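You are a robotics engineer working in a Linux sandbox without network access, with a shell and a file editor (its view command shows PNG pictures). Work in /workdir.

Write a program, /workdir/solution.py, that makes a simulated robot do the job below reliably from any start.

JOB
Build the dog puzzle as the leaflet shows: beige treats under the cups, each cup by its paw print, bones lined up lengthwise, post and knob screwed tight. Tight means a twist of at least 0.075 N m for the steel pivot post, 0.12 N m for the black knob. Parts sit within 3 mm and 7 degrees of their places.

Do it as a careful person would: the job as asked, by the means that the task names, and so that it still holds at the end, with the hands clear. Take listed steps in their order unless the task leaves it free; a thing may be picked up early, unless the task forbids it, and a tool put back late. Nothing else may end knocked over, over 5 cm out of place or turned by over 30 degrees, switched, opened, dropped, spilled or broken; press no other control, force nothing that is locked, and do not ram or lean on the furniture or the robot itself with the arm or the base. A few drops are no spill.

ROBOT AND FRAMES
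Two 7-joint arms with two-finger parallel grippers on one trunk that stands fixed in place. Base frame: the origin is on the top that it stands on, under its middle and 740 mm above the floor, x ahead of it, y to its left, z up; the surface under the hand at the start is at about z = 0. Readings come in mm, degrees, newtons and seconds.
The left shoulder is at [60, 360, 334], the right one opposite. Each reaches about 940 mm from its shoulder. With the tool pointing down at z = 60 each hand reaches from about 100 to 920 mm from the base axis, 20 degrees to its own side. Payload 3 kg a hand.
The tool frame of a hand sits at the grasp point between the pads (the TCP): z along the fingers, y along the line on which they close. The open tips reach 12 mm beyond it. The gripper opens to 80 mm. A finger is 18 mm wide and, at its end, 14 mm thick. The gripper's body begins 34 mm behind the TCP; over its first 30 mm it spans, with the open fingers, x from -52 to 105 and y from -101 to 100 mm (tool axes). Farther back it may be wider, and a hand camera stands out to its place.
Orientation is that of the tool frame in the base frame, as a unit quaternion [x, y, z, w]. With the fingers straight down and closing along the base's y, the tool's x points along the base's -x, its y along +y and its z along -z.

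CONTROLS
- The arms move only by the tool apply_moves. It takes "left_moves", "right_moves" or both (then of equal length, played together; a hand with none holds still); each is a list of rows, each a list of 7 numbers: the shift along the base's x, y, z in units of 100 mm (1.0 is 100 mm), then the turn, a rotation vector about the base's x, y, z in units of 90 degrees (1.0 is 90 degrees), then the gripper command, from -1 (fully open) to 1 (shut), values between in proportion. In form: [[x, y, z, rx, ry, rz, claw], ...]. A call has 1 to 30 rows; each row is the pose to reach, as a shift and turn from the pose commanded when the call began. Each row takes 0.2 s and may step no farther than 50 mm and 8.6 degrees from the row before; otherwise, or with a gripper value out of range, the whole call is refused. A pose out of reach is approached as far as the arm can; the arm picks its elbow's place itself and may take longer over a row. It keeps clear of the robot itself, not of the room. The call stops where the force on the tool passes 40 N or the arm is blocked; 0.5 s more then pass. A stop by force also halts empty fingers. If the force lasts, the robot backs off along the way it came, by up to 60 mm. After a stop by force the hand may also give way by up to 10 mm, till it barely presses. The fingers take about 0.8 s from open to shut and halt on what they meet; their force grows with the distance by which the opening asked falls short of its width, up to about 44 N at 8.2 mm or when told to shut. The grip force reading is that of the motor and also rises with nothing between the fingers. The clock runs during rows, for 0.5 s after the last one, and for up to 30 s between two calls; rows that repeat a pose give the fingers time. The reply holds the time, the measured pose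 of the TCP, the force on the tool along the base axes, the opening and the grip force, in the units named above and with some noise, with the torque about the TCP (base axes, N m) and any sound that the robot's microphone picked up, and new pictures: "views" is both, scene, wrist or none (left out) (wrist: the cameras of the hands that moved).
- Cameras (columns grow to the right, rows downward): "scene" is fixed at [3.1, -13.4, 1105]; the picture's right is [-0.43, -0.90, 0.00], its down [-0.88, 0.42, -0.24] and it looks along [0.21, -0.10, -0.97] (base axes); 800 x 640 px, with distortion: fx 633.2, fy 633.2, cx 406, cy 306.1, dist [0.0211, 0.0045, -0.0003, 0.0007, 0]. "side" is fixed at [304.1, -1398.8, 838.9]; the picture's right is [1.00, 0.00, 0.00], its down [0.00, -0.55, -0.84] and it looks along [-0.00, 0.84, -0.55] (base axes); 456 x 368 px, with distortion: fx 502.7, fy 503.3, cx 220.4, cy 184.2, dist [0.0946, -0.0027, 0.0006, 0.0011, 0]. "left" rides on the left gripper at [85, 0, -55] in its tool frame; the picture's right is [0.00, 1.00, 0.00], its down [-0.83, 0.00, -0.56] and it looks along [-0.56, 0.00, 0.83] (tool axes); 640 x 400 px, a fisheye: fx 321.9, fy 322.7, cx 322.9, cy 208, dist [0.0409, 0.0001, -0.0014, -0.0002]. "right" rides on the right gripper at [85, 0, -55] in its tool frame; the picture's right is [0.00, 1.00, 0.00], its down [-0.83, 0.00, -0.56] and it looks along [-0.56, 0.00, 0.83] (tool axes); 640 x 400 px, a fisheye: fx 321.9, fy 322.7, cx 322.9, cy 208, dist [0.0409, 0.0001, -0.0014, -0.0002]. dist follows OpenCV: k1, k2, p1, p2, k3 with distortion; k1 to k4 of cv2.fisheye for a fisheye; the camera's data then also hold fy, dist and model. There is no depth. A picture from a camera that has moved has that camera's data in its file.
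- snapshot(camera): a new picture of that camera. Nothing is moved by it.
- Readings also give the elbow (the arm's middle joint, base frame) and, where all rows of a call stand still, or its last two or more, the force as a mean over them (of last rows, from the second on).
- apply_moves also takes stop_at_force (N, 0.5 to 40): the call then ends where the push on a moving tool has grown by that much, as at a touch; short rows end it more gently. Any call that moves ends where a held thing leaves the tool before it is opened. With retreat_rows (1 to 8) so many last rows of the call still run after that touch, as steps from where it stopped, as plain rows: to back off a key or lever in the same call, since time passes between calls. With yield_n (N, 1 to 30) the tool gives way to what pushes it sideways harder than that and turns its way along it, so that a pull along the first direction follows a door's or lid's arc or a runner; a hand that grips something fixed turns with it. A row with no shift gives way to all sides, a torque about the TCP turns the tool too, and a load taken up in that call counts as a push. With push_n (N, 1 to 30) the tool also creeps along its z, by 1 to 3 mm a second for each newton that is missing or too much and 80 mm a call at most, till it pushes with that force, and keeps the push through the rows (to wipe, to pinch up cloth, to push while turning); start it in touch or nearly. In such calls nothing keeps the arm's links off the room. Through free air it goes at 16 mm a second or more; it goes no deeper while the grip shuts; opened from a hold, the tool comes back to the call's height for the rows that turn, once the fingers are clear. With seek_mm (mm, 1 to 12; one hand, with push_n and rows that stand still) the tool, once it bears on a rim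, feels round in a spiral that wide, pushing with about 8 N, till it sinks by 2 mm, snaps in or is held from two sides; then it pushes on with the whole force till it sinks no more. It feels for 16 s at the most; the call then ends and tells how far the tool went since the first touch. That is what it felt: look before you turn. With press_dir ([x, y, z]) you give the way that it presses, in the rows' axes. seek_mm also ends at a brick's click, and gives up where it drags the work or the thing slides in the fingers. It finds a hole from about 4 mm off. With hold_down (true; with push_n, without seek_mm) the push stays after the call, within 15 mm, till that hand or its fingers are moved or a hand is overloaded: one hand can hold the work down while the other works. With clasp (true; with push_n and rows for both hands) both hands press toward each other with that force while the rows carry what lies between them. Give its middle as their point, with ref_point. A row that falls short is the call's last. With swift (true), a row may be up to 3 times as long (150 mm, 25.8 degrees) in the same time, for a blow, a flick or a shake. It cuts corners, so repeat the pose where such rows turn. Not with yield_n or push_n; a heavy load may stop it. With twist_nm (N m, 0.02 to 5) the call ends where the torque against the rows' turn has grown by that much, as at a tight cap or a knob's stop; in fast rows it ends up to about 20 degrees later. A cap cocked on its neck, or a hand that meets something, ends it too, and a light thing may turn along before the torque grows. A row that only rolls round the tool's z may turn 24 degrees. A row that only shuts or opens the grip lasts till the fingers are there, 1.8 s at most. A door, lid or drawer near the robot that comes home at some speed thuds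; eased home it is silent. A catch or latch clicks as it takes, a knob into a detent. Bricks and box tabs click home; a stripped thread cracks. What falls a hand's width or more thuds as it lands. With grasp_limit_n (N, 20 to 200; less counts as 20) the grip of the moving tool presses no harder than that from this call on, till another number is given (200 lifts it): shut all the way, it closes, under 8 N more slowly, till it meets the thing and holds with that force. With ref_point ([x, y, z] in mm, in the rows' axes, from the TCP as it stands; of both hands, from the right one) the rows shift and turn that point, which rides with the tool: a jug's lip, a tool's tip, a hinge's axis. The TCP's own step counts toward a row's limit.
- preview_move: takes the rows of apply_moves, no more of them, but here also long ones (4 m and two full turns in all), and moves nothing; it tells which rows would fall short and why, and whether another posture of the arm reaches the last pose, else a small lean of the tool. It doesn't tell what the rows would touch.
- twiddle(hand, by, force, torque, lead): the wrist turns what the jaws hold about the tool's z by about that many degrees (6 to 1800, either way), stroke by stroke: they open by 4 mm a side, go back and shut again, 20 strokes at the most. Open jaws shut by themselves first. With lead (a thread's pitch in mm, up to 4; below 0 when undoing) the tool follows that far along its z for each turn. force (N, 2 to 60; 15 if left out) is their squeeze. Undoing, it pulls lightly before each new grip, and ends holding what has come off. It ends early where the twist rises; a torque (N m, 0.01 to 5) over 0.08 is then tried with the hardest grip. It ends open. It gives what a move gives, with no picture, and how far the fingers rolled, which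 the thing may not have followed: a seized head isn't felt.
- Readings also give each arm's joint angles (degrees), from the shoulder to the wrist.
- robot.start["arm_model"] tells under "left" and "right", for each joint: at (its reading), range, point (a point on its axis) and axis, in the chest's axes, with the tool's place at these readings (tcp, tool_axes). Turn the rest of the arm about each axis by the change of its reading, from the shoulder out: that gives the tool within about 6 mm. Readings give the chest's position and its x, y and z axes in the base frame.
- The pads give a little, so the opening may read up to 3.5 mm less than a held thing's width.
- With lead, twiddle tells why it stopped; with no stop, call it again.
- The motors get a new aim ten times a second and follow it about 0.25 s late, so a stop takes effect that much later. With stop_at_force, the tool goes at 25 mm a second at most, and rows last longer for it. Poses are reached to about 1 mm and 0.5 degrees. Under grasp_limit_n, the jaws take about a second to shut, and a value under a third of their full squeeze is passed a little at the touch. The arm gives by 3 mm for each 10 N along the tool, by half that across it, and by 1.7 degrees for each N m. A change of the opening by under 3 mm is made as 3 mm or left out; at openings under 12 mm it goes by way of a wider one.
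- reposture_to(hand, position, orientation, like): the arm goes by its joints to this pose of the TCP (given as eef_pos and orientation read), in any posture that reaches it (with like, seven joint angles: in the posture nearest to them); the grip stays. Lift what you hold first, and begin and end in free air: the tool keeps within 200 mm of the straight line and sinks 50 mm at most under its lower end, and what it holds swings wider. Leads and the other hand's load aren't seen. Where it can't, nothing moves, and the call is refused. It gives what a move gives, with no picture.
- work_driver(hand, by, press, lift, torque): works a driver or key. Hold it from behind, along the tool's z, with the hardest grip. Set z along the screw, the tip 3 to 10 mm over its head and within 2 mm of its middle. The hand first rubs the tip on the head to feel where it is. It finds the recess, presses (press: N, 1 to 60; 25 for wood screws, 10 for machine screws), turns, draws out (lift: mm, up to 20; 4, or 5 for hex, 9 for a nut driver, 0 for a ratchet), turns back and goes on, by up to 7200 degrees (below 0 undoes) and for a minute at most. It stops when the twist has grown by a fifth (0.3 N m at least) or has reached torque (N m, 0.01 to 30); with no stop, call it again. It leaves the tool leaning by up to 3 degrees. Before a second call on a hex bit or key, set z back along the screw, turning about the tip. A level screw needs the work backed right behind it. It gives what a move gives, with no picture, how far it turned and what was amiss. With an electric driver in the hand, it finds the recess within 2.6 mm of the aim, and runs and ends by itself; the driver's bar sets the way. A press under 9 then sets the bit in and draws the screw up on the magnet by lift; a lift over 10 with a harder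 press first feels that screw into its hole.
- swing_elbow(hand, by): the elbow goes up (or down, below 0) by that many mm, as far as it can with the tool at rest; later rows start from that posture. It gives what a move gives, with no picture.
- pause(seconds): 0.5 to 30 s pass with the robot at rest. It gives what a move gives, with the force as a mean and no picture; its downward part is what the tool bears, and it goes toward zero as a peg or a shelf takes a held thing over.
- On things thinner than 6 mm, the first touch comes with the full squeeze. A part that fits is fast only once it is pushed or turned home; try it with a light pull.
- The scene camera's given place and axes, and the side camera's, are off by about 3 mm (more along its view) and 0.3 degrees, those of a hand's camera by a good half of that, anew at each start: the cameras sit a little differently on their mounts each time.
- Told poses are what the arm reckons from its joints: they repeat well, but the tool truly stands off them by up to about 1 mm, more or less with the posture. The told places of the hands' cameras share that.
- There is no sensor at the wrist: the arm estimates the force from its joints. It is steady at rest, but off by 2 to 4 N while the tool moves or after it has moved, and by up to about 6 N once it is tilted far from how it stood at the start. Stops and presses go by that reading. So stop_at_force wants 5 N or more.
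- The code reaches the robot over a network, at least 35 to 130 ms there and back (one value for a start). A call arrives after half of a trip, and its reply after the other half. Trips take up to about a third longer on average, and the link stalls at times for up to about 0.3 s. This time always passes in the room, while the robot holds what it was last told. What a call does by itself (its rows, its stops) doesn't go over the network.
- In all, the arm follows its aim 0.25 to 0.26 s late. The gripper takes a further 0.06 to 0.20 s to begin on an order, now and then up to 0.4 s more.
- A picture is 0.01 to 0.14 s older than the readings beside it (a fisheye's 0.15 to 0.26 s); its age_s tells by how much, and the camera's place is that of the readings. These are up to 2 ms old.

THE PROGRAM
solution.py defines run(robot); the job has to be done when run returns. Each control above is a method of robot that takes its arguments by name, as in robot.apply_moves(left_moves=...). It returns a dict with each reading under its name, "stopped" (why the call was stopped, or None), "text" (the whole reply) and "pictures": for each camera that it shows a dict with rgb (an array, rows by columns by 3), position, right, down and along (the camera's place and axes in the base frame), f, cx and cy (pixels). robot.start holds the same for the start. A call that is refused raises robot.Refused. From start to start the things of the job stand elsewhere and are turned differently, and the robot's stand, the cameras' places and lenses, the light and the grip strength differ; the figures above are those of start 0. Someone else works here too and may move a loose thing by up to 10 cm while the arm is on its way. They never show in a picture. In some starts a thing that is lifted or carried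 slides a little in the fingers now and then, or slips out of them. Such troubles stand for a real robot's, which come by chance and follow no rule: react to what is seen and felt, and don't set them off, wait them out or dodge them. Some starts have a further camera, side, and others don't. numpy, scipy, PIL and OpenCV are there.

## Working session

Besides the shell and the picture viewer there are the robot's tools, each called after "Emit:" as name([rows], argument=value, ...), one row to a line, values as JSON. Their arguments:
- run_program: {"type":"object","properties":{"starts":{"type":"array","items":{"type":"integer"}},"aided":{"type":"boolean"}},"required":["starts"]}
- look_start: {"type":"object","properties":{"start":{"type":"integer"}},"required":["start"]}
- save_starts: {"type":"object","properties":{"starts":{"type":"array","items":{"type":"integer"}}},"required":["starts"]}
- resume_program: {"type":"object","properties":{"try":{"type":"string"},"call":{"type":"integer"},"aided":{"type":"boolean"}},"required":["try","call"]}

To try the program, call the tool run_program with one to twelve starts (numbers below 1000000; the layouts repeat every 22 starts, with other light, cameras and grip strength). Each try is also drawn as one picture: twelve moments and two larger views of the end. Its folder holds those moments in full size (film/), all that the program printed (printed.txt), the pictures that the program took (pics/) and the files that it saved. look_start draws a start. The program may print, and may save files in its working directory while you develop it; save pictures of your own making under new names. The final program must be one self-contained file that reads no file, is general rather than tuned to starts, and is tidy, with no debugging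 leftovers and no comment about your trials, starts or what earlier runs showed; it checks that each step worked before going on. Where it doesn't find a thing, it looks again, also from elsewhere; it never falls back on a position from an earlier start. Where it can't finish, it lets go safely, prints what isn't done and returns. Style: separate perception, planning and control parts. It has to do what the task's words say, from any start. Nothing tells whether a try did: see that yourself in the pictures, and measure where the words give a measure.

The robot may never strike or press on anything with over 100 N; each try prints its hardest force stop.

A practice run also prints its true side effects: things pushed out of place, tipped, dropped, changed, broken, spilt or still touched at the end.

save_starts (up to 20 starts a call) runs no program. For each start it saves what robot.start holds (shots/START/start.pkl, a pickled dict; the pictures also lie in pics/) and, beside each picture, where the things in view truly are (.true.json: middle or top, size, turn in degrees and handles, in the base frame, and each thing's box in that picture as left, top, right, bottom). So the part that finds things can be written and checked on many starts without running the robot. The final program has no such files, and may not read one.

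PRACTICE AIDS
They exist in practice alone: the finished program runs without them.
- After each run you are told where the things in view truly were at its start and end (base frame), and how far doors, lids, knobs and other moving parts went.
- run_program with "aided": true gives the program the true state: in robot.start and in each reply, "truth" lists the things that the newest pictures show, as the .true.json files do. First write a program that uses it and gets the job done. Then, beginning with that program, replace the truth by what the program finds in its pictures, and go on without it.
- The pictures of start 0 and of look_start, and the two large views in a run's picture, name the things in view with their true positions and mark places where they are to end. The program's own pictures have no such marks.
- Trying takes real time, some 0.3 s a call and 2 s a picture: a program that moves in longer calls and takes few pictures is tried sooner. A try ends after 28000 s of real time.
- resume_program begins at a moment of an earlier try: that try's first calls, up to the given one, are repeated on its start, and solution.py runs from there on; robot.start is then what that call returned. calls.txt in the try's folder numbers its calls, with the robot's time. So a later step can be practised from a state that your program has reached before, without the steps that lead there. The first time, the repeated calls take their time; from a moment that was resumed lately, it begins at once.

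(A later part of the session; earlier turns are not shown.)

```bash
cd /workdir && cat src/a_parts.py && sed -n 1,420p src/b_see.py
```

```text
"""Build the dog puzzle of the leaflet with a two-armed robot.

The file has five parts: geometry and the catalogue of parts, perception,
planning, control, and the job itself.  Lengths are in mm, angles in degrees,
and a pose is a 4 x 4 matrix in the robot's base frame.
"""
import contextlib
import copy
import itertools
from dataclasses import dataclass, replace

import cv2
import numpy as np
from scipy.spatial.transform import Rotation

# =============================================================================
# Geometry and the catalogue of parts
# =============================================================================

UP = np.array([0.0, 0.0, 1.0])


def frame(place=(0, 0, 0), turn=(0, 0, 0)):
    """The pose with this origin and this rotation vector."""
    pose = np.eye(4)
    pose[:3, :3] = Rotation.from_rotvec(np.asarray(turn, float), degrees=True).as_matrix()
    pose[:3, 3] = place
    return pose


def upright(place, yaw=0.0):
    return frame(place, (0, 0, yaw))


def shifted(pose, by):
    """The pose moved along the base's axes."""
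    return frame(by) @ pose


def carry(pose, points):
    """Points given in the axes of a pose, in the axes that the pose is given in."""
    return np.asarray(points, float) @ pose[:3, :3].T + pose[:3, 3]


def raised(pose, by):
    return shifted(pose, by * UP)


def inverse(pose):
    return np.linalg.inv(pose)


def origin(pose):
    return pose[..., :3, 3]


def yaw_of(pose):
    return np.degrees(np.arctan2(pose[1, 0], pose[0, 0]))


def motion(pose, other):
    """The shift and the rotation vector, in the base's axes, that lead from one pose to the other."""
    return origin(other) - origin(pose), Rotation.from_matrix(other[:3, :3] @ pose[:3, :3].T).as_rotvec(degrees=True)


def between(pose, other, share):
    shift, turn = motion(pose, other)
    return frame(origin(pose) + share * shift, share * turn) @ frame(-origin(pose)) @ pose


def stepped(start, poses, step, turn):
    """The way from the start through the poses, in steps of at most this many mm and degrees."""
    way = []
    for pose in poses:
        shift, twist = motion(start, pose)
        count = int(np.ceil(max(length(shift) / step, length(twist) / turn, 0.1)))
        way += [between(start, pose, (k + 1) / count) for k in range(count)]
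        start = pose
    return way


def wrapped(angle, period=360.0):
    return (angle + period / 2) % period - period / 2


def length(vectors):
    return np.linalg.norm(vectors, axis=-1)


def unit(vectors):
    return vectors / (length(vectors)[..., None] + 1e-12)


def apart(pose, other):
    """The level distance between two poses."""
    return length(origin(pose)[..., :2] - origin(other)[..., :2])


def lattice(*axes):
    """All combinations of the values on these axes, one to a row."""
    return np.stack(np.meshgrid(*axes, indexing="ij"), -1).reshape(-1, len(axes)).astype(float)


def oval(middle, half_x, half_y, count):
    angle = np.linspace(0, 2 * np.pi, count, endpoint=False)
    return np.add(middle, np.stack([half_x * np.cos(angle), half_y * np.sin(angle)], 1))


def circle(radius, count=32, middle=(0, 0)):
    return oval(middle, radius, radius, count)


def evened(loop, spacing):
    """A closed outline, evenly sampled."""
    loop = np.vstack([loop, loop[:1]])
    run = np.r_[0, np.cumsum(length(np.diff(loop, axis=0)))]
    at = np.linspace(0, run[-1], int(run[-1] / spacing), endpoint=False)
    return np.stack([np.interp(at, run, loop[:, 0]), np.interp(at, run, loop[:, 1])], 1)


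def mirrored(quarter):
    """The closed outline of which this is the quarter from +x round to +y."""
    half = np.vstack([quarter, np.multiply(quarter, (-1, 1))[::-1]])
    return np.vstack([half, -half])


def lifted(loop, z):
    return np.c_[loop, np.full(len(loop), float(z))]


def traced(loop, z):
    """The points of a level loop, with its direction at each of them."""
    return np.c_[lifted(loop, z), lifted(unit(np.roll(loop, -1, 0) - np.roll(loop, 1, 0)), 0)]


def placed_lines(pose, lines):
    return np.c_[carry(pose, lines[:, :3]), lines[:, 3:] @ pose[:3, :3].T]


class Shape:
    """A solid that stands on its origin.  It knows its outline from above and its visible edges."""

    def __init__(self, outline, height, holes, period):
        self.outline, self.height, self.period = outline, height, period
        self.radius = length(outline).max()
        self.box = np.array([(*outline.min(0), 0), (*outline.max(0), height)])
        step = max(3.0, self.radius / 9)
        axis = np.arange(-np.ceil(self.radius / step), np.ceil(self.radius / step) + 1) * step
        cells = lattice(axis, axis)
        depth = self.depth(cells)
        for middle, radius in holes:
            depth = np.minimum(depth, length(cells - middle) - radius)
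        outward = traced(outline, 0)[:, [4, 3]] * (1, -1)
        self.face = cells[depth > 1]
        self.halo = np.vstack([outline + gap * outward for gap in (4, 7)])[::1 + len(outline) // 50]

    def depth(self, points):
        """How far inside the outline these points lie; below 0 outside."""
        loop = self.outline.astype(np.float32)
        return np.array([cv2.pointPolygonTest(loop, (float(x), float(y)), True) for x, y in points[:, :2]])


class Turned(Shape):
    """A solid of revolution: (radius, z) from its foot up, the bore in its top and the socket in its foot."""

    def __init__(self, profile, bore=0.0, socket=0.0):
        self.profile = np.array(profile, float)
        radii, heights = self.profile.T
        super().__init__(circle(radii.max()), heights[-1], [((0, 0), bore)] if bore else [], 0)
        self.bore, self.socket, self.level = bore, socket, heights[radii == radii.max()].mean()
        self.rims = np.vstack([traced(circle(r, 40), z) for r, z in self.profile]
                              + [traced(circle(r, 24), z) for r, z in ((bore, self.height), (socket, 0)) if r])
        levels = np.union1d(heights, np.arange(0, self.height, 8.0))
        self.skin = np.vstack([lifted(circle(self.radius_at(z), 16), z) for z in levels])
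        self.rings = np.array([lifted(circle(r, 24), z) for r, z in self.profile])

    def radius_at(self, z):
        return np.interp(z, self.profile[:, 1], self.profile[:, 0], left=0, right=0)

    def edges(self, eye):
        """Points and directions of the rims and flanks that show from this place."""
        lines = [self.rims]
        bearing, distance = np.arctan2(eye[1], eye[0]), length(eye[:2]) + 1e-6
        for (r0, z0), (r1, z1) in zip(self.profile[:-1], self.profile[1:]):
            graze = (r0 + (r1 - r0) / (z1 - z0) * (eye[2] - z0)) / distance
            if abs(graze) < 1:
                count = max(2, int((z1 - z0) / 3))
                share = (np.arange(count)[:, None] + 0.5) / count
                for angle in (bearing - np.arccos(graze), bearing + np.arccos(graze)):
                    low, high = (np.array([r * np.cos(angle), r * np.sin(angle), z]) for r, z in ((r0, z0), (r1, z1)))
                    lines.append(np.c_[low + share * (high - low), np.tile(unit(high - low), (count, 1))])
        lines = np.vstack(lines)
        sight = lines[:, None, :3] + unit(eye - lines[:, :3])[:, None] * np.arange(0.5, 50, 0.8)[:, None]
        return lines[~(length(sight[..., :2]) < self.radius_at(sight[..., 2]) - 0.15).any(1)]


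class Toppled(Shape):
    """A solid of revolution that has tipped over toward -x, and how far up its axis the fingers take it."""

    def __init__(self, solid, tilt, held_at):
        tipped = frame(turn=(0, -tilt, 0))
        low, high = (extreme(carry(tipped, solid.skin), 0) for extreme in (np.min, np.max))
        self.solid, self.tilt, self.held_at = solid, tilt, held_at
        self.inner = shifted(tipped, (-(low[0] + high[0]) / 2, 0, -low[2]))
        self.skin, self.rings = carry(self.inner, solid.skin), carry(self.inner, solid.rings)
        self.level, self.handle, self.bore = (high[2] - low[2]) / 2, carry(self.inner, held_at * UP)[0], solid.socket
        outline = evened(cv2.convexHull(np.float32(self.skin[:, :2]))[:, 0], 3.0)
        super().__init__(outline, high[2] - low[2], [], 360 if tilt < 180 else 0)

    def edges(self, eye):
        return placed_lines(self.inner, self.solid.edges(carry(inverse(self.inner), eye)))


class Slab(Shape):
    """A flat part: a quarter of its outline, its thickness, and the holes and prints on its top."""

    def __init__(self, quarter, height, holes=(), prints=(), period=180):
        super().__init__(evened(mirrored(quarter), max(3.0, np.max(quarter) / 24)), height, holes, period)
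        self.level = height
        self.foot = traced(self.outline, 0)
        self.rings = np.array([lifted(self.outline, z) for z in (0, height)])
        loops = [self.outline, *(circle(radius, 32, middle) for middle, radius in holes), *prints]
        self.top = np.vstack([traced(loop, height) for loop in loops])
        cells = lattice(*(np.arange(-size // 10, size // 10 + 1) * 10 for size in self.outline.max(0)))
        self.skin = np.vstack([lifted(self.outline[::2], z) for z in (0, height / 2)]
                              + [lifted(self.outline, height), lifted(cells[self.depth(cells) > 3], height)])

    def edges(self, eye):
        outward = self.foot[:, [4, 3]] * (1, -1)
        facing = (unit(eye - self.foot[:, :3])[:, :2] * outward).sum(1) > 0.2
        return np.vstack([self.top, self.foot[facing][::3]])


@dataclass(frozen=True)
class Tint:
    """The ranges of a surface's hue, saturation and brightness; the last is counted from the table's."""
    hue: tuple                  # None for a shade of grey
    saturation: tuple
    light: tuple = (-3, 3)
    pale: bool = False          # whether sunlight bleaches it to white


@dataclass(frozen=True, eq=False)
class Kind:
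    """A sort of part: its looks, how many there are, and how it is held."""
    name: str
    shape: Shape
    tint: Tint
    count: int = 1
    grip_width: float = 0.0     # between the pads
    tip_height: float = 0.0     # of the finger tips over the part's foot
    brittle: bool = False       # whether a full grip breaks it
    standing: "Kind" = None     # what a toppled part is when it has been stood up

    def toppled(self, tilt, held_at):
        return replace(self, shape=Toppled(self.shape, tilt, held_at), tip_height=2.0, standing=self)


BOARD_TOP = 30.0
WELLS = lattice((-122, 122), (-42, 42))
PAWS = lattice((-78, 78), (-58, 58))
PAW_PAD = np.array([0, -5.2])
PAW_TOES = ((-10.2, 2.2), (-3.8, 7.5), (3.8, 7.5), (10.2, 2.2))
PAW_PRINTS = ([oval(paw + PAW_PAD, 6.9, 5.7, 16) for paw in PAWS]
              + [oval(paw + toe, 2.6, 3.6, 8) for paw in PAWS for toe in PAW_TOES])
POCKETS = np.array([(-51.0, 0.0), (51.0, 0.0)])

BOARD_QUARTER = [(162, 0), *(circle(14, 24, (148, 68))[:7]), (0, 82)]
BOARD_HOLES = [((0, 0), 4.0), *((well, 25.5) for well in WELLS)]
BONE_QUARTER = [(72.5, 0), (75, 12), (75.5, 19), (74, 23), (70, 26), (62, 28.5), (52, 29), (20, 17), (0, 17)]
BONE_BORE = ((0, 0), 6.5)
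LOBE, LOBE_WIDTH = 57.0, 55.0       # where a bone is widest
WALL_WIDTHS = {0: 11.0, 42: 19.0, -42: 19.0, 90: 16.0, -90: 16.0}       # of a pocket's wall, by the bearing from its middle
WALL_INSIDE, WALL_TIP_HEIGHT = 13.2, 9.0

BARE_BOARD = Slab(BOARD_QUARTER, BOARD_TOP, BOARD_HOLES)
PRINTED_BOARD = Slab(BOARD_QUARTER, BOARD_TOP, BOARD_HOLES, PAW_PRINTS)
TREAT = Turned([(10.9, 0), (12.4, 1.7), (12.4, 12.3), (10.2, 14.5)])
CUP = Turned([(25, 0), (25, 15.8), (22, 24.2), (11, 31.7), (11, 48), (8, 51.3)])
TREAT_BONE = Slab(BONE_QUARTER, 20, [BONE_BORE, *((pocket, 16.0) for pocket in POCKETS)])

WOOD = Tint((57, 77), (0.15, 0.8), (-0.7, 3), True)
BOARD = Kind("board", BARE_BOARD, WOOD)
BLOCK = Kind("post's block", Slab([(25, 0), (25, 25), (0, 25)], 34.5, period=90), WOOD)
POST = Kind("post", Turned([(4, 0), (4, 11.9), (6, 13.6), (6, 98.2), (4, 99.8), (4, 108.3)]), WOOD, 1, 12, 67)
BEIGE = Kind("beige treat", TREAT, Tint((62, 83), (0.25, 0.9), (-0.45, 3), True), 4, 25, 4, brittle=True)
BROWN = Kind("brown treat", TREAT, Tint((34, 57), (0.25, 0.75), (-1.9, 0.4)), 4, 25, 4, brittle=True)
CUPS = (Kind("red cup", CUP, Tint((23, 41), (0.64, 2.5)), 1, 22, 33),
        Kind("yellow cup", CUP, Tint((73, 90), (0.64, 2.5)), 1, 22, 33),
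        Kind("green cup", CUP, Tint((120, 160), (0.28, 1.5)), 1, 22, 33),
        Kind("blue cup", CUP, Tint((232, 256), (0.52, 2.0)), 1, 22, 33))
SPACER = Kind("spacer", Turned([(16, 0), (16, 14)], 6.3, 6.3), Tint(None, (-1, 0.18), (-0.6, 3), True), 1, 32, 3)
COLLAR = Kind("collar", Turned([(12, 0), (12, 14)], 6.3, 6.3), Tint((62, 92), (0.33, 1.6), (-2.2, 2)), 1, 24, 3)
KNOB = Kind("knob", Turned([(16.6, 0), (16.6, 21.3), (11.7, 29)], 0, 4.5), Tint(None, (-1, 0.2), (-2.5, 0.1)), 1, 33, 4)
ORANGE = Kind("orange bone", TREAT_BONE, Tint((50, 78), (0.5, 1.6), (-0.7, 3), True), 1, 34, 5)
TEAL = Kind("teal bone", TREAT_BONE, Tint((195, 220), (0.2, 1.5), (-0.7, 3)), 1, 34, 8)
WHITE = Kind("white bone", Slab(BONE_QUARTER, 14, [BONE_BORE]), Tint(None, (-1, 0.25), (0.3, 3), True), 1, 34, 3)
LOOSE_KINDS = (ORANGE, TEAL, WHITE, BLOCK, *CUPS, BEIGE, BROWN, SPACER, COLLAR, KNOB)
TOPPLED = {**{cup: [cup.toppled(115, 41)] for cup in CUPS},
           **{kind: [kind.toppled(90, 7)] for kind in (BEIGE, BROWN, SPACER, COLLAR)},
           KNOB: [KNOB.toppled(tilt, 12) for tilt in (90, 127, 180)]}

POST_SHAFT = Turned([(6, 28.3), *POST.shape.profile[3:]])       # what shows of it above its block
TREAT_TOP = Turned(TREAT.profile[-2:])                          # what shows of it in its seat
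POST_IN_BLOCK = 6.2     # the height of its lower end
POST_TOP = 126.5        # when it is screwed in
THREAD_PITCH = 1.25


@dataclass(eq=False)
class Part:
    """One part, where it was last seen, and how convincingly."""
    kind: Kind
    pose: np.ndarray
    score: float = 1.0

    @property
    def skin(self):
        return carry(self.pose, self.kind.shape.skin)

    @property
    def askew(self):
        return self.pose[2, 2] < 0.9999


# =============================================================================
# Perception
# =============================================================================

TABLE_CHROMA = np.array([-0.13, -0.22])     # of the blue table in white light
GREY_CHROMA = np.array([0.05, 0.06])        # of the white, grey and black parts
TABLE_AREA = np.array([(-40.0, -800.0), (740.0, 800.0)])
OPPONENT = np.array([[1 / 3, 1 / 3, 1 / 3], [0.707, -0.707, 0], [0.408, 0.408, -0.816]], np.float32).T
NO_MOUNT_ERROR = np.zeros(6)
FAR = 3000.0


def sample(image, pixels):
    """The image's values at these (column, row) places; 0 outside it."""
    flat = np.asarray(pixels, np.float32).reshape(-1, 2)
    rows = -(-len(flat) // 1024)
    grid = np.resize(flat, (max(rows, 1), 1024, 2))
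    values = cv2.remap(image, grid, None, cv2.INTER_LINEAR)
    return values.reshape(-1, *image.shape[2:])[:len(flat)].reshape(*np.shape(pixels)[:-1], *image.shape[2:])


def within(values, limits, softness):
    """1 inside the limits, falling softly to 0 outside them."""
< truncated lines 349-476 >
... seen = self.shows(points)
        return sample(image.astype(np.float32), self.project(points)) * seen, seen

    def find_edges(self, lines, reach):
        """Look across each line element for the nearest strong edge: its pixel, normal, offset and strength."""
        pixels = self.project(lines[:, :3])
        normals = unit(self.project(lines[:, :3] + 0.1 * lines[:, 3:]) - pixels)[:, ::-1] * (1, -1)
        span = np.ceil(np.clip(reach * np.median(self.scale(lines[:, :3])), 2, 24))
        steps = np.arange(-span - 1.5, span + 1.6, 0.5)
        strip = sample(self.sharp, pixels[:, None] + steps[:, None] * normals[:, None])
        slope, steps = self.contrast(strip[:, 4:], strip[:, :-4]), steps[2:-2]
        peaks = (slope[:, 1:-1] >= slope[:, :-2]) & (slope[:, 1:-1] >= slope[:, 2:])
        merit = slope[:, 1:-1] * peaks * np.exp(-0.5 * (steps[1:-1] / span) ** 2)
        best = merit.argmax(1) + 1
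        before, peak, after = (slope[np.arange(len(lines)), best + k] for k in (-1, 0, 1))
        offsets = steps[best] + np.clip(0.25 * (before - after) / np.minimum(before - 2 * peak + after, -1e-9), -1, 1)
        return pixels + offsets[:, None] * normals, normals, offsets, merit.max(1) / max(self.grain, 0.012)

    def visible_edges(self, shape, pose):
        """The edges of a shape that this view can show, in the shape's own axes, and their share of all."""
        lines = shape.edges(carry(inverse(pose), self.eye))
        shown = self.shows(carry(pose, lines[:, :3]))
        return lines[shown], shown.mean()


@dataclass
class Fit:
    pose: np.ndarray
    support: float      # the share of the edges in view that the picture bears out
    shown: float        # the share of the edges that is in view


def align(views, shape, guess, slack, reaches=(3, 2, 1, 1), mount_slack=NO_MOUNT_ERROR):
    """Move a shape till its edges lie on those in the pictures.

    The slack says how far off the guess may be, along and about the shape's own
    axes.  With a mount slack, the views' common mounting error is solved for too.
    """
    sigma = np.r_[slack, mount_slack].astype(float)
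    loose = np.flatnonzero(sigma)
    state, mounts = np.zeros(12), [view.mount for view in views]

    def settle(values):
        if np.any(mount_slack):
            for view, mount in zip(views, mounts):
                view.remount(mount + values[6:])
        return guess @ frame(values[:3], values[3:6])

    def misses(values):
        pose = settle(values)
        return np.concatenate([((view.project(carry(pose, points)) - found) * normals).sum(1)
                               for view, points, found, normals in matches])

    for reach in reaches:
        pose, matches, trust = settle(state), [], []
        for view in views:
            lines, _ = view.visible_edges(shape, pose)
            if len(lines) > 5:
                found, normals, _, strength = view.find_edges(placed_lines(pose, lines), reach)
                matches.append((view, lines[:, :3], found, normals))
                trust.append(np.clip((strength - 1.5) / 6, 0, 1))
        if not matches:
            return Fit(guess, 0.0, 0.0)
        for _ in range(4):
            miss = misses(state)
            slopes = np.stack([(misses(state + 0.01 * np.eye(12)[k]) - miss) / 0.01 for k in loose], 1)
            weights = np.concatenate(trust) / (1 + (miss / max(0.6, 0.3 * reach)) ** 2)
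            normal = slopes.T @ (slopes * weights[:, None]) + np.diag(sigma[loose] ** -2)
            state[loose] -= np.linalg.solve(normal, slopes.T @ (weights * miss) + state[loose] / sigma[loose] ** 2)
    return check_fit(views, shape, settle(state))


def check_fit(views, shape, pose):
    """How well the pictures bear out a shape at this pose."""
    agreeing, shares = [np.zeros(0)], []
    for view in views:
        lines, share = view.visible_edges(shape, pose)
        shares.append(share)
        if len(lines) > 5:
            lines = placed_lines(pose, lines)
            _, _, offsets, strength = view.find_edges(lines, 1)
            agreeing.append((strength > 3) & (abs(offsets) < np.maximum(1.0, 0.6 * view.scale(lines[:, :3]))))
    agreeing = np.concatenate(agreeing)
    return Fit(pose, agreeing.sum() / max(len(agreeing), 12), float(np.mean(shares)))


def standing_out(face, halo):
    """How well a patch stands out, from the shares of its face and of the halo round it that are (like it, in sight)."""
    return face[0] / np.maximum(face[1], 0.75) - halo[0] - 0.3 * (1 - halo[1])


def spot(view, like, kind, area, foot, most):
    """Poses in the area at which a patch of the kind's colour has the kind's outline, the best first."""
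    shape = kind.shape
    cell = 1.5 if shape.radius < 40 else 3.0
    area = area + np.array([[-1], [1]]) * (shape.radius + 10)
    like, seen = view.plan(like, area, foot + shape.level, cell)
    stride = int(np.ceil(shape.radius / 12 / cell))
    seeds = np.argwhere(cv2.GaussianBlur(like, (0, 0), 8 / cell)[::stride, ::stride] > 0.15) * stride * cell + area[0]
    layers = np.dstack([like, seen.astype(np.float32)])

    def merits(guesses):
        turn = np.exp(1j * np.radians(guesses[:, 2:]))
        means = []
        for points in (shape.face, shape.halo):
            spots = turn * (points @ (1, 1j)) + ((guesses[:, :2] - area[0]) @ (1, 1j))[:, None]
            means.append(sample(layers, np.stack([spots.imag, spots.real], -1) / cell).mean(1).T)
        return standing_out(*means)

    if not len(seeds):
        return []
    yaws = np.arange(0, shape.period, 10) if shape.period else [0]
    guesses = np.vstack([lifted(seeds, yaw) for yaw in yaws])
    scores = np.concatenate([merits(chunk) for chunk in np.array_split(guesses, 1 + len(guesses) // 2000)])
    nudges = lattice((-1, 0, 1), (-1, 0, 1), (-1, 0, 1) if shape.period else (0,))
    found = []
    while len(found) < most and scores.max() > 0.2:
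        best = guesses[scores.argmax()]
        for step in (3, 3, 2, 1, 1):
            nearby = best + step * nudges
            best = nearby[merits(nearby).argmax()]
        found.append(Part(kind, upright((best[0], best[1], foot), best[2]), merits(best[None])[0]))
        scores[scores.argmax()] = 0
        scores[length(guesses[:, :2] - best[:2]) < 1.5 * shape.radius] = 0
    return found


def match_silhouette(view, like, shape, pose, reach):
    """Slide a convex part over its support till its silhouette covers the like pixels best.  Returns the merit and the pose."""
    rings = view.project(carry(pose, shape.rings))
    middle = carry(pose, shape.height / 2 * UP)
    rim, span = (int(np.clip(size * view.scale(middle), 2, 50)) for size in (5, reach))
    corner = np.floor(rings.min((0, 1))).astype(int) - rim - 2
    size = np.minimum(np.ptp(rings, axis=(0, 1)).astype(int), 400) + 2 * rim + 6
    face = np.zeros(size[::-1], np.uint8)
    for piece in zip(rings, rings[1:]):
        cv2.fillConvexPoly(face, cv2.convexHull(np.rint(8 * (np.vstack(piece) - corner)).astype(np.int32)), 1, shift=3)
    halo = (cv2.distanceTransform(1 - face, cv2.DIST_L2, 3) <= rim + 1) - cv2.dilate(face, np.ones((3, 3)))
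    pixels = lattice(*(np.arange(-span, count + span) for count in size[::-1]))[:, ::-1] + corner
    seen = sample(view.clear, pixels) > length(middle - view.eye)
    layers = [layer.reshape(size[::-1] + 2 * span).astype(np.float32) for layer in (sample(like, pixels) * seen, seen)]
    _, merit, _, best = cv2.minMaxLoc(standing_out(*(
        [cv2.matchTemplate(layer, (mask / mask.sum()).astype(np.float32), cv2.TM_CCORR) for layer in layers] for mask in (face, halo))))
    slopes = view.project(middle + np.eye(3)[:2]) - view.project(middle)
    return merit, shifted(pose, (*np.linalg.solve(slopes.T, np.subtract(best, span)), 0))


def hollow(view, part):
    """Whether the middle of a round part's top is clearly darker than the ring round it."""
    middle, ring = (sample(view.logs, view.project(carry(part.pose, lifted(circle(radius), part.kind.shape.height))))
                    for radius in (2.5, 8.7))
    return ring[:, 0].mean() - middle[:, 0].mean() > 0.3


def refine(view, like, part):
    """A rough sighting, bettered by the part's silhouette and then by its edges, and scored by both."""
    kind, shape = part.kind, part.kind.shape
    slack = (5, 5, 2, 0.3, 0.3, 5) if kind is BOARD else (5, 5, 0, 0, 0, 5 if shape.period else 0)
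    guesses = [(part.score, part.pose @ upright((0, 0, 0), turn)) for turn in range(0, 360 if shape.period == 360 else 1, 15)]
    for reach in (45, 15) if kind is BOARD else (20, 6) if kind.standing else (10,) if shape.radius < 40 else ():
        guesses = sorted((match_silhouette(view, like, shape, pose, reach) for _, pose in guesses), key=lambda guess: -guess[0])
    fits = [(merit, align([view], shape, pose, slack, (12, 8, 5, 3, 1) if kind is BOARD else (3, 2, 1))) for merit, pose in guesses[:8]]
    merit, fit = max(fits, key=lambda pair: pair[0] * pair[1].support)
    return Part(kind, upright((*origin(fit.pose)[:2], part.pose[2, 3]), yaw_of(fit.pose)), merit * fit.support)


def sight(view, kind, area=TABLE_AREA, foot=0.0):
    """The parts of a kind in this view, found by their colour and borne out by their edges."""
    like = view.colours.likeness(kind.tint)
    parts = [refine(view, like, part) for part in spot(view, like, kind, area, foot, kind.count + (4 if kind.shape.radius < 20 else 1))]
    parts = [part for part in parts if part.score > 0.25
             and (kind.shape.period or kind in CUPS or hollow(view, part) == bool(kind.shape.bore))]
    return sorted(parts, key=lambda part: -part.score)


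def match_askew(view, like, part):
    """A rough sighting of a flat part, bettered with its height and its tilt left free."""
    def merits(poses):
        means = []
        for points in (shape.face, shape.halo):
            spots = np.array([[carry(pose, lifted(points, z)) for z in (0, shape.height)] for pose in poses])
            seen = view.shows(spots).all(1)
            means.append(((sample(like, view.project(spots)).min(1) * seen).mean(1), seen.mean(1)))
        return standing_out(*means)

    shape, pose = part.kind.shape, part.pose
    nudges = lattice(*[(0, -1, 1)] * 6)
    for step in (8, 8, 8, 8, 6, 6, 6, 4, 4, 4, 2, 2):
        axes = np.array([(0.5, 0, 0), (0, 0.5, 0), unit(carry(inverse(pose), view.eye))])
        nearby = [pose @ frame(nudge[:3] @ axes, nudge[3:] * (1, 0.6, 0.4)) for nudge in step * nudges[abs(nudges).sum(1) < 3]]
        pose = nearby[merits(nearby).argmax()]
    fit = max((align([view], shape, pose @ frame(turn=(roll, 0, 0)), (4, 4, 5, 6, 4, 4), (5, 3, 2, 1)) for roll in (0, -12, 12)),
              key=lambda fit: fit.support)
    return Part(part.kind, fit.pose, 0.8 * merits([fit.pose])[0] * fit.support)


def sight_askew(view, kind, area):
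    """The places where this view shows a flat part that has fallen on to other things."""
    like = view.colours.likeness(kind.tint)
    parts = [match_askew(view, like, part) for foot in (15, 50) for part in spot(view, like, kind, area, foot, 2)]
    return [part for part in parts if part.score > 0.25 and part.pose[2, 2] > 0.65 and part.pose[2, 3] > 4]


def recognise(view, part):
    """A part that its edges alone show to be still about where it was, in a list, which is empty if they don't."""
    fit = align([view], part.kind.shape, part.pose, (4, 4, 0, 0, 0, 4 if part.kind.shape.period else 0), (4, 2, 1))
    return [Part(part.kind, fit.pose, 0.55 * fit.support)] if fit.support > 0.75 and fit.shown > 0.7 else []


def around(pose, reach):
    return origin(pose)[:2] + np.array([[-reach], [reach]])


def overlap(part, other):
    """Whether two sightings claim the same place."""
    return any(a.kind.shape.depth(carry(inverse(a.pose), origin(b.pose))[None])[0] > -5
               for a, b in ((part, other), (other, part)))


def measure_held(view, kind, tool, hold):
    """Where a part is between the fingers.  It may have slid down since it was taken, or swung about the pads."""
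    shape = kind.shape
    slack = (0.6, 0.3, 2.5, 0.3, 1.0, 0.5 if shape.period else 0)
    fit = align([view], shape, tool @ hold, slack)
    guesses = [tool @ hold @ frame(-slide * UP) for slide in np.arange(5, min(shape.height - kind.tip_height, 27), 5)]
    guesses += [tool @ frame(turn=(0, swing, 0)) @ hold for swing in (-13, -6, 6, 13)]
    others = [align([view], shape, guess, np.multiply(slack, 1.5)) for guess in guesses if fit.support < 0.68]
    return max([fit, *others], key=lambda other: other.support + 0.12 * (other is fit))


def trace(view, shape, pose, reach):
    """Guesses at the pose of a flat part that has been pushed or turned: those at which the lines on its top meet the most edges."""
    slopes = [view.contrast(np.roll(view.sharp, 1, axis), np.roll(view.sharp, -1, axis)) for axis in (0, 1)]
    strength = np.clip((np.hypot(*slopes) / max(view.grain, 0.012) - 2) / 4, 0, 1)
    cell, half = 2.0, int(shape.radius / 2) + 2
    edges, _ = view.plan(strength, around(pose, cell * half + reach), pose[2, 3] + shape.height, cell)
    edges = cv2.GaussianBlur(edges, (0, 0), 1) - cv2.GaussianBlur(edges, (0, 0), 3)
    guesses = []
    for turn in range(-90, 90, 3):
        turned, lines = pose @ upright((0, 0, 0), turn), np.zeros((2 * half, 2 * half), np.float32)
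        lines[tuple(np.rint(shape.top[:, :3] @ turned[:2, :3].T / cell + half).astype(int).T)] = 1 / len(shape.top)
        _, merit, _, best = cv2.minMaxLoc(cv2.matchTemplate(edges, lines, cv2.TM_CCORR))
        guesses.append((merit, shifted(turned, (*(cell * np.array(best[::-1]) - reach), 0))))
    return [guess for _, guess in sorted(guesses, key=lambda pair: -pair[0])[:3]]


def measure_base(view, shape, pose, reach):
    """Where the board, or a bone on it, is now.  It may have been turned, or pushed by up to the reach."""
    def fit_from(guess):
        return align([view], shape, guess, (3, 3, 1, 0.2, 0.2, 1.5), (5, 3, 2, 1, 1))

    fit = fit_from(pose)
    others = map(fit_from, trace(view, shape, pose, reach)) if fit.support < 0.65 and fit.shown else []
    return max([fit, *others], key=lambda other: other.support * (other is fit or other.shown > 0.25) + 0.08 * (other is fit))


def measure_seated(view, kind, pose):
    """Where a part is that should lie in its seat at this pose."""
    shape = {TREAT: TREAT_TOP, POST.shape: POST_SHAFT}.get(kind.shape, kind.shape)
    return measure_base(view, shape, pose, 6) if shape.period else align([view], shape, pose, (2, 2, 2, 0, 0, 0))


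def lies_at(view, kind, pose):
    """Whether both the edges and the colour in a view leave no doubt that a part of this kind lies in a seat."""
    fit = measure_seated(view, kind, pose)
    like = sample(view.colours.likeness(kind.tint), view.project(carry(fit.pose, lifted(kind.shape.face, kind.shape.level))))
    return fit.support > 0.55 and apart(fit.pose, pose) < 5 and like.mean() > 0.35


def calibrate(views, board):
```

```bash
cd /workdir && sed -n 20,152p src/b_see.py
```

```text
def within(values, limits, softness):
    """1 inside the limits, falling softly to 0 outside them."""
    return np.clip(np.minimum(values - limits[0], limits[1] - values) / softness + 0.5, 0, 1)


def vividness(level):
    """The share of its saturation that a colour with this pixel level keeps in a picture."""
    return np.maximum(1 - (level / 265) ** 2, 0.33)


class Colours:
    """A picture's hue and saturation, its brightness over that of the table near by, and how like the table each pixel is."""

    def __init__(self, logs, cast, clear):
        vivid = vividness(np.exp(logs[..., 0]))
        chroma = (logs[..., 1:] - cast.astype(np.float32)) / vivid[..., None]
        self.hue = np.degrees(np.arctan2(chroma[..., 1], chroma[..., 0])) % 360
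        self.saturation, self.off_grey = length(chroma), length(chroma - GREY_CHROMA)
        self.table = within(length(chroma - TABLE_CHROMA) * np.sqrt(vivid), (-1, 0.14), 0.06).astype(np.float32) * clear
        self.light = self.over_table(logs[..., 0] - np.log(vivid) / 2)
        warmth = self.over_table(logs[..., 2])
        self.bleached = within(vivid, (-1, 0.5), 0.15) * within(self.light, (0.05, 9), 0.1) * within(warmth, (0.035, 0.5), 0.03)

    def over_table(self, image):
        small = cv2.resize(np.dstack([self.table * image, self.table]), None, fx=0.25, fy=0.25, interpolation=cv2.INTER_AREA)
        sums = (cv2.GaussianBlur(small, (0, 0), 6) + 0.02 * cv2.GaussianBlur(small, (0, 0), 25)
                + 1e-4 * small.mean((0, 1)) + 1e-8 * np.float32([image.mean() - 0.3, 1]))
        return image - cv2.resize(sums[..., 0] / sums[..., 1], image.shape[::-1])

    def likeness(self, tint):
        """For each pixel, how well it agrees with a tint, from 0 to 1."""
        like = within(self.saturation if tint.hue else self.off_grey, tint.saturation, 0.08) * within(self.light, tint.light, 0.25)
        like = like * within(self.hue, tint.hue, 8) if tint.hue else like
        return (np.maximum(like, self.bleached) * (1 - self.table) if tint.pale else like).astype(np.float32)


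class View:
    """One picture: its lens, its colours, and how far each pixel sees before a known thing is in the way."""

    def __init__(self, picture, mount=NO_MOUNT_ERROR, cast=None):
        self.told = np.eye(4)
        self.told[:3, :3] = Rotation.from_matrix(
            np.array([picture["right"], picture["down"], picture["along"]]).T).as_matrix()
        self.told[:3, 3] = picture["position"]
        self.remount(mount)
        self.focal = np.array([picture["f"], picture.get("fy", picture["f"])])
        self.middle = np.array([picture["cx"], picture["cy"]])
        self.bend = np.asarray(picture.get("dist", np.zeros(5)), float)
        self.fisheye = picture.get("model") == "fisheye"
        rgb = np.asarray(picture["rgb"], np.float32)
        self.sharp = cv2.GaussianBlur(rgb, (0, 0), 0.7) @ OPPONENT
        self.logs = np.log(cv2.GaussianBlur(rgb, (0, 0), 1.0) + 6) @ OPPONENT
        self.grain = np.median(self.contrast(self.sharp[::4, 2:], self.sharp[::4, :-2]))
        self.clear = np.zeros(rgb.shape[:2], np.float32)
        self.clear[3:-3, 3:-3] = FAR
        self.cast = cast
        self._colours = None

    def remount(self, mount):
        """Correct the camera's told place by a shift and a turn in its own axes."""
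        self.mount = np.array(mount, float)
        self.pose = self.told @ frame(mount[:3], mount[3:])
        self.eye = origin(self.pose)

    def project(self, points):
        local = (points - self.eye) @ self.pose[:3, :3]
        radial = length(local[..., :2]) + 1e-9
        if self.fisheye:
            angle = np.arctan2(radial, local[..., 2])
            spread = angle * np.polyval([*self.bend[::-1], 1], angle ** 2)
        else:
            slope = radial / np.maximum(local[..., 2], 1)
            spread = slope * np.polyval([self.bend[1], self.bend[0], 1], np.minimum(slope ** 2, 2))
        return local[..., :2] * (spread / radial)[..., None] * self.focal + self.middle

    def scale(self, points):
        """Pixels to a millimetre at these points."""
        return self.focal[0] / length(points - self.eye)

    def screen(self, outline, distance):
        mask = cv2.fillConvexPoly(np.zeros(self.clear.shape, np.uint8), cv2.convexHull(np.rint(outline).astype(np.int32)), 1)
        np.minimum(self.clear, distance, out=self.clear, where=mask > 0)

    def cover(self, points):
        """Rule out what lies behind the solid that these points span."""
        ahead = points[(points - self.eye) @ self.pose[:3, 2] > 1]
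        if len(ahead) > 2:
            self.screen(self.project(ahead), length(ahead - self.eye).min() - 15)

    def cover_balls(self, middles, radii):
        for middle, radius in zip(middles, radii):
            if (middle - self.eye) @ self.pose[:3, 2] > radius:
                self.screen(circle(1.1 * radius * self.scale(middle) + 2, 16, self.project(middle)),
                            length(middle - self.eye) - radius)

    def without(self, solids):
        """This view with what lies behind these solids ruled out."""
        view = copy.copy(self)
        view.clear = self.clear.copy()
        for points in solids:
            view.cover(points)
        return view

    def shows(self, points):
        return sample(self.clear, np.rint(self.project(points))) > length(points - self.eye)

    @staticmethod
    def contrast(one, other):
        level = (one[..., 0] + other[..., 0]) / 2
        return length((one - other) * (1, 1.3, 1.3)) / ((level + 20) * vividness(level))

    def find_cast(self):
        """The camera's colour cast, told from the table in the shade, which fills most of a view from high up."""
        spots = lifted(lattice(np.arange(150, 500, 8), np.arange(-400, 400, 8)), 0)
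        logs = sample(self.logs, self.project(spots[self.shows(spots)]))
        logs = logs[logs[:, 0] < np.percentile(logs[:, 0], 70)]
        casts = logs[:, 1:] - TABLE_CHROMA * vividness(np.exp(logs[:, :1]))
        return np.median(casts[casts[:, 1] < np.percentile(casts[:, 1], 70)], 0)

    @property
    def colours(self):
        if self._colours is None:
            self._colours = Colours(self.logs, self.cast, self.clear == FAR)
        return self._colours

    def plan(self, image, area, z, cell):
        """The image laid out on a level plane (x down the rows), and where that plane is in sight."""
        xs, ys = (np.arange(low, high, cell) for low, high in area.T)
        points = lifted(lattice(xs, ys), z).reshape(len(xs), len(ys), 3)
        seen = self.shows(points)
        return sample(image.astype(np.float32), self.project(points)) * seen, seen
```

```bash
cd /workdir && sed -n 420,576p src/b_see.py; cat dev/scen_fall.py; cat dev/t_fall.py; cat dev/t_lies.py
```

```text
def calibrate(views, board):
    """Solve for a hand camera's mounting error from views of the board at several turns of the wrist."""
    slack, mount_slack = (5, 5, 0.3, 0.3, 0.3, 3), (2, 2, 3, 0.3, 0.3, 0.3)
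    pose = align(views, BARE_BOARD, board, slack, (8, 5, 3), mount_slack).pose
    pose = max((pose, pose @ upright((0, 0, 0), 180)), key=lambda pose: check_fit(views, PRINTED_BOARD, pose).support)
    return align(views, PRINTED_BOARD, pose, slack, (2, 1, 1), mount_slack)


def read_paws(views, board):
    """The cups in the order of the wells, as the colours of the paw prints beside the wells tell."""
    gaps = np.zeros((len(PAWS), len(CUPS)))
    for view, (k, paw) in itertools.product(views, enumerate(PAWS)):
        pad = carry(board, lifted(circle(2.5, 8, paw + PAW_PAD), BOARD_TOP))
        if view.shows(pad).all():
            hue = np.median(sample(view.colours.hue, view.project(pad)))
            gaps[k] += [abs(wrapped(hue - np.mean(cup.tint.hue))) for cup in CUPS]
    order = min(itertools.permutations(range(len(CUPS))), key=lambda order: gaps[range(len(PAWS)), order].sum())
    return [CUPS[k] for k in order]


def find_surroundings(views, board):
    """The table's extent, and points on the leaflet, which leans back from where the table is lost from sight."""
    cell, area = 5.0, np.array([(150.0, -1000.0), (900.0, 1000.0)])
    xs, ys = (np.arange(low, high, cell) for low, high in area.T)
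    table, seen = np.max([view.plan(view.colours.table, area, 0, cell) for view in views], 0)
    bare = cv2.morphologyEx((table > 0.5).astype(np.uint8), cv2.MORPH_OPEN, np.ones((4, 4)))
    far_edge = xs[bare.sum(1) * cell > 200].max(initial=700)
    bare[(seen == 0) & (xs > 450)[:, None]] = 1
    corners = (carry(board, lifted(BARE_BOARD.outline, 0))[:, :2] - area[0]) / cell
    cv2.fillConvexPoly(bare, np.rint(corners[:, ::-1]).astype(np.int32), 1)
    bare = cv2.morphologyEx(bare, cv2.MORPH_CLOSE, np.ones((21, 21))) > 0
    across = np.flatnonzero(bare[xs < 450].mean(0) > 0.5)
    bare[xs < 450] = True
    foot = np.array([(xs[np.argmin(bare[:, k])] - cell, ys[k]) for k in across[3:-3:2] if not bare[xs < 680, k].all()])
    lean = np.tan(np.radians(28))
    leaflet = [lifted(foot.reshape(-1, 2) + (z * lean, 0), z) for z in np.arange(0, 275, 15)]
    return np.array([(-FAR, ys[across[0]]), (far_edge, ys[across[-1]])]), np.vstack(leaflet)


class World:
    """What is known of the table: the board, the loose parts, the fitted parts and the things round them."""

    def __init__(self, board, table, leaflet):
        self.board = Part(BOARD, board)
        self.table, self.leaflet = table, leaflet
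        self.loose, self.fitted = [], []
        self.strays = set()     # the kinds that have been dropped or lost: they may lie toppled, askew or on the board
        self.post_in_block = True

    def move(self, part, pose):
        """Note where a part of the puzzle is now.  The board takes the fitted parts along; the others can only turn."""
        if part is self.board:
            change = upright((*origin(pose)[:2], 0), yaw_of(pose)) @ inverse(part.pose)
            for other in (part, *self.fitted):
                other.pose = change @ other.pose
        else:
            part.pose = upright(origin(part.pose), yaw_of(pose))

    def measure(self, view, base):
        """The fit of the board, or of a bone on it, to a view."""
        view = view.without([part.skin for part in self.parts() if part.skin[:, 2].max() > base.skin[:, 2].max()])
        shape, reach = (PRINTED_BOARD, 130) if base is self.board else (base.kind.shape, 6)
        return measure_base(view, shape, base.pose, reach)

    def standing_posts(self):
        return [Part(POST, raised(part.pose, POST_IN_BLOCK))
                for part in self.loose if part.kind is BLOCK and self.post_in_block]

    def parts(self):
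        return [self.board, *self.fitted, *self.loose, *self.standing_posts()]

    def built(self, kind):
        return next(part for part in (self.board, *self.fitted) if part.kind is kind)

    def wanted(self, kind):
        """How many parts of a kind are still to be fitted."""
        return kind.count - sum(part.kind is kind for part in self.fitted)

    def best(self, kind):
        """The most convincing loose parts of a kind, as many as there can be."""
        if kind is POST:
            return [Part(POST, raised(block.pose, POST_IN_BLOCK)) for block in self.best(BLOCK)]
        parts = [part for part in self.loose if kind in (part.kind, part.kind.standing)]
        return sorted(parts, key=lambda part: -part.score)[:self.wanted(kind)]

    def forget(self, part):
        self.loose = [other for other in self.loose if other is not part]

    def miss(self, kind):
        self.strays |= {kind} & set(LOOSE_KINDS)

    def take(self, part):
        self.forget(part)
        self.post_in_block &= part.kind is not POST

    def fit(self, part):
        """Note that a part is in its seat, and so isn't a loose one that may have been seen there."""
        self.fitted.append(part)
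        self.loose = [other for other in self.loose if part.kind not in (other.kind, other.kind.standing) or not overlap(part, other)]

    def put_back(self, part):
        if part.kind is POST:
            self.post_in_block = True
        else:
            self.loose.append(part)

    @staticmethod
    def doubt(parts):
        """Let new sightings outweigh these."""
        for part in parts:
            part.score /= 2

    def look_for(self, view, expected):
        """The part that a close view shows for an expected one, or None."""
        self.doubt(part for part in self.loose if apart(part.pose, expected.pose) < 1)
        self.observe(view, around(expected.pose, 130))
        self.loose = [part for part in self.loose if part.score > 0.05]
        return min(self.best(expected.kind.standing or expected.kind), key=lambda part: apart(part.pose, expected.pose), default=None)

    def sightings(self, view, area):
        """All that looks like a loose part in an area, the most convincing first.  On the board, a part is less likely."""
        view = view.without([self.leaflet, *(part.skin for part in self.fitted)])
        strays = [kind for kind in LOOSE_KINDS if kind in self.strays and self.wanted(kind)]
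        toppled = [lying for kind in strays for lying in TOPPLED.get(kind, [])]
        parts = [replace(part, score=0.7 * part.score) for kind in (*strays, *toppled) if kind.tint not in (WOOD, BEIGE.tint)
                 for part in sight(view, kind, area, BOARD_TOP) if overlap(part, self.board)]
        parts += [part for kind in strays if kind.shape.period for part in sight_askew(view, kind, area)]
        view = view.without([self.board.skin])
        parts += [part for kind in (*LOOSE_KINDS, *toppled) for part in sight(view, kind, area)]
        return sorted(parts, key=lambda part: -part.score)

    def observe(self, view, area=TABLE_AREA):
        """Bring the board, and the loose parts in an area, up to date with a view."""
        fit = self.measure(view, self.board)
        if fit.support > 0.6 and fit.shown > 0.25 and max(map(length, motion(self.board.pose, fit.pose))) > 7:
            note("board moved", origin(fit.pose) - origin(self.board.pose), yaw_of(fit.pose) - yaw_of(self.board.pose), fit.support, fit.shown)
            self.move(self.board, fit.pose)
        table, seen, past = view.colours.table, [], view
        for part in self.sightings(view, area):
            behind_leaflet = length(self.leaflet[:, :2] - origin(part.pose)[:2]).min(initial=FAR) < 12
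            if past.shows(part.skin).mean() > 0.3 and not behind_leaflet and not any(overlap(part, other) for other in seen):
                seen.append(part)
                past = past.without([part.skin])
        view = view.without([self.leaflet, self.board.skin, *(part.skin for part in self.fitted)])
        for old in list(self.loose):
            if within(origin(old.pose)[:2], area, 1).all() and not any(overlap(old, new) for new in seen):
                seen += recognise(view, old)
            face = carry(old.pose, lifted(old.kind.shape.face, old.kind.shape.level))
            rivals = [new for new in seen if overlap(old, new)]
            gone = view.shows(face).mean() > 0.7 and sample(table, view.project(face)).mean() > 0.6
            if gone or any(new.score > (0.6 if new.kind is old.kind else 0.9) * old.score for new in rivals):
                self.forget(old)
            else:
                seen = [new for new in seen if new not in rivals]
        self.loose += seen



# dev scenario: in the steps of FALL = {step: (share of the way down, twist)} the part is let fall over its seat once
_lower0 = Builder.lower
def _lower(self, bottom, depth, by_touch):
    k = _STATE['step'] - 1
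    if k in FALL and apart(self.load.arm.pose, self.world.board.pose) < 160:
        share, twist = FALL.pop(k); arm = self.load.arm
        pivot = frame(origin(bottom @ self.load.hold))
        goal = pivot @ upright((0, 0, 0), twist) @ inverse(pivot) @ raised(bottom, (1 - share) * HOVER)
        arm.go(raised(goal, share * HOVER), step=10); arm.go(goal, step=10)
        arm.set_fingers(arm.width + 8); note('SCEN let fall', k, share, twist)
        raise Dropped('let fall on purpose')
    return _lower0(self, bottom, depth, by_touch)
Builder.lower = _lower
import sys; sys.path.insert(0,'dev')
from t_trace import *
ims=[]
for R in sys.argv[1:]:
    T=Try(R); checks=pickle.load(open(T.R+'/check.pkl','rb'))
    for n0 in T.calls('SCEN let fall'):
        w,c=world_at(T,n0,checks); seat=leaflet_steps(rich(c['cups']))[c['step']]
        ns=[n for n in range(n0+1,n0+9) if isinstance(T.rec[n][2],dict) and T.rec[n][2].get('pictures')][:2]
        pose=seat.pose(seat.release if seat.torque else seat.rest,w.built(seat.base).pose); row=[]
        for n in ns:
            v=T.view(n); fit=measure_seated(v,seat.kind,pose); k=seat.kind
            like=sample(v.colours.likeness(k.tint), v.project(carry(fit.pose, lifted(k.shape.face, k.shape.level)))).mean()
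            row.append(f'#{n} sup {fit.support:.2f} like {like:.2f} off {apart(fit.pose,pose):.1f}')
        print(R[-3:],k.name,*row,sep=' | ')
        if k is BROWN or k.name=='yellow cup' or k is WHITE: ims.append(cv2.resize(crop(v,carry(pose,k.shape.skin),300,25),(300,300)))
ims+=[ims[0]*0]*(-len(ims)%4)
cv2.imwrite('tmp/a.png',np.vstack([np.hstack(ims[k:k+4]) for k in range(0,len(ims),4)]))
"""lies_at on the views after each step: positive for that step's seat, negative for the next one's"""
import sys; sys.path.insert(0,'dev')
from t_trace import *
from collections import defaultdict
res=defaultdict(list)
def score(view,kind,pose):
    shape={TREAT: TREAT_TOP, POST.shape: POST_SHAFT}.get(kind.shape, kind.shape)
    fit = measure_base(view, shape, pose, 6) if shape.period else align([view], shape, pose, (2, 2, 2, 0, 0, 0))
    face=carry(fit.pose,lifted(shape.face,shape.level))
    return fit.support*(apart(fit.pose,pose)<5), sample(view.colours.likeness(kind.tint), view.project(face)).mean()
for R in sys.argv[1:]:
    T=Try(R); checks=pickle.load(open(T.R+'/check.pkl','rb'))
    last=dict(checks[-1],step=19,call=T.calls('rest knob')[-1]) if T.calls('rest knob') else None
    for c in checks[1:]+[last]*bool(last):
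        n=c['call']
        if not T.rec[n][2].get('pictures'): continue
        w,_=world_at(T,n,checks); seats=leaflet_steps(rich(c['cups'])); v=T.view(n)
        for pos,seat in ((1,seats[c['step']-1]),(0,seats[min(c['step'],18)]))[:2-(c['step']==19)]:
            pose=seat.pose(seat.release if seat.torque and not pos else seat.rest,w.built(seat.base).pose)
            if v.shows(carry(pose,seat.kind.shape.skin)).mean()>.8: res[seat.kind.name.replace('red ','').replace('blue ','').replace('green ','').replace('yellow ',''),pos].append(score(v,seat.kind,pose))
for k,v in sorted(res.items()):
    v=np.array(v); print(k,len(v),*np.percentile(np.c_[v,v.prod(1)],[0,10,50,90,100],axis=0).T)
```

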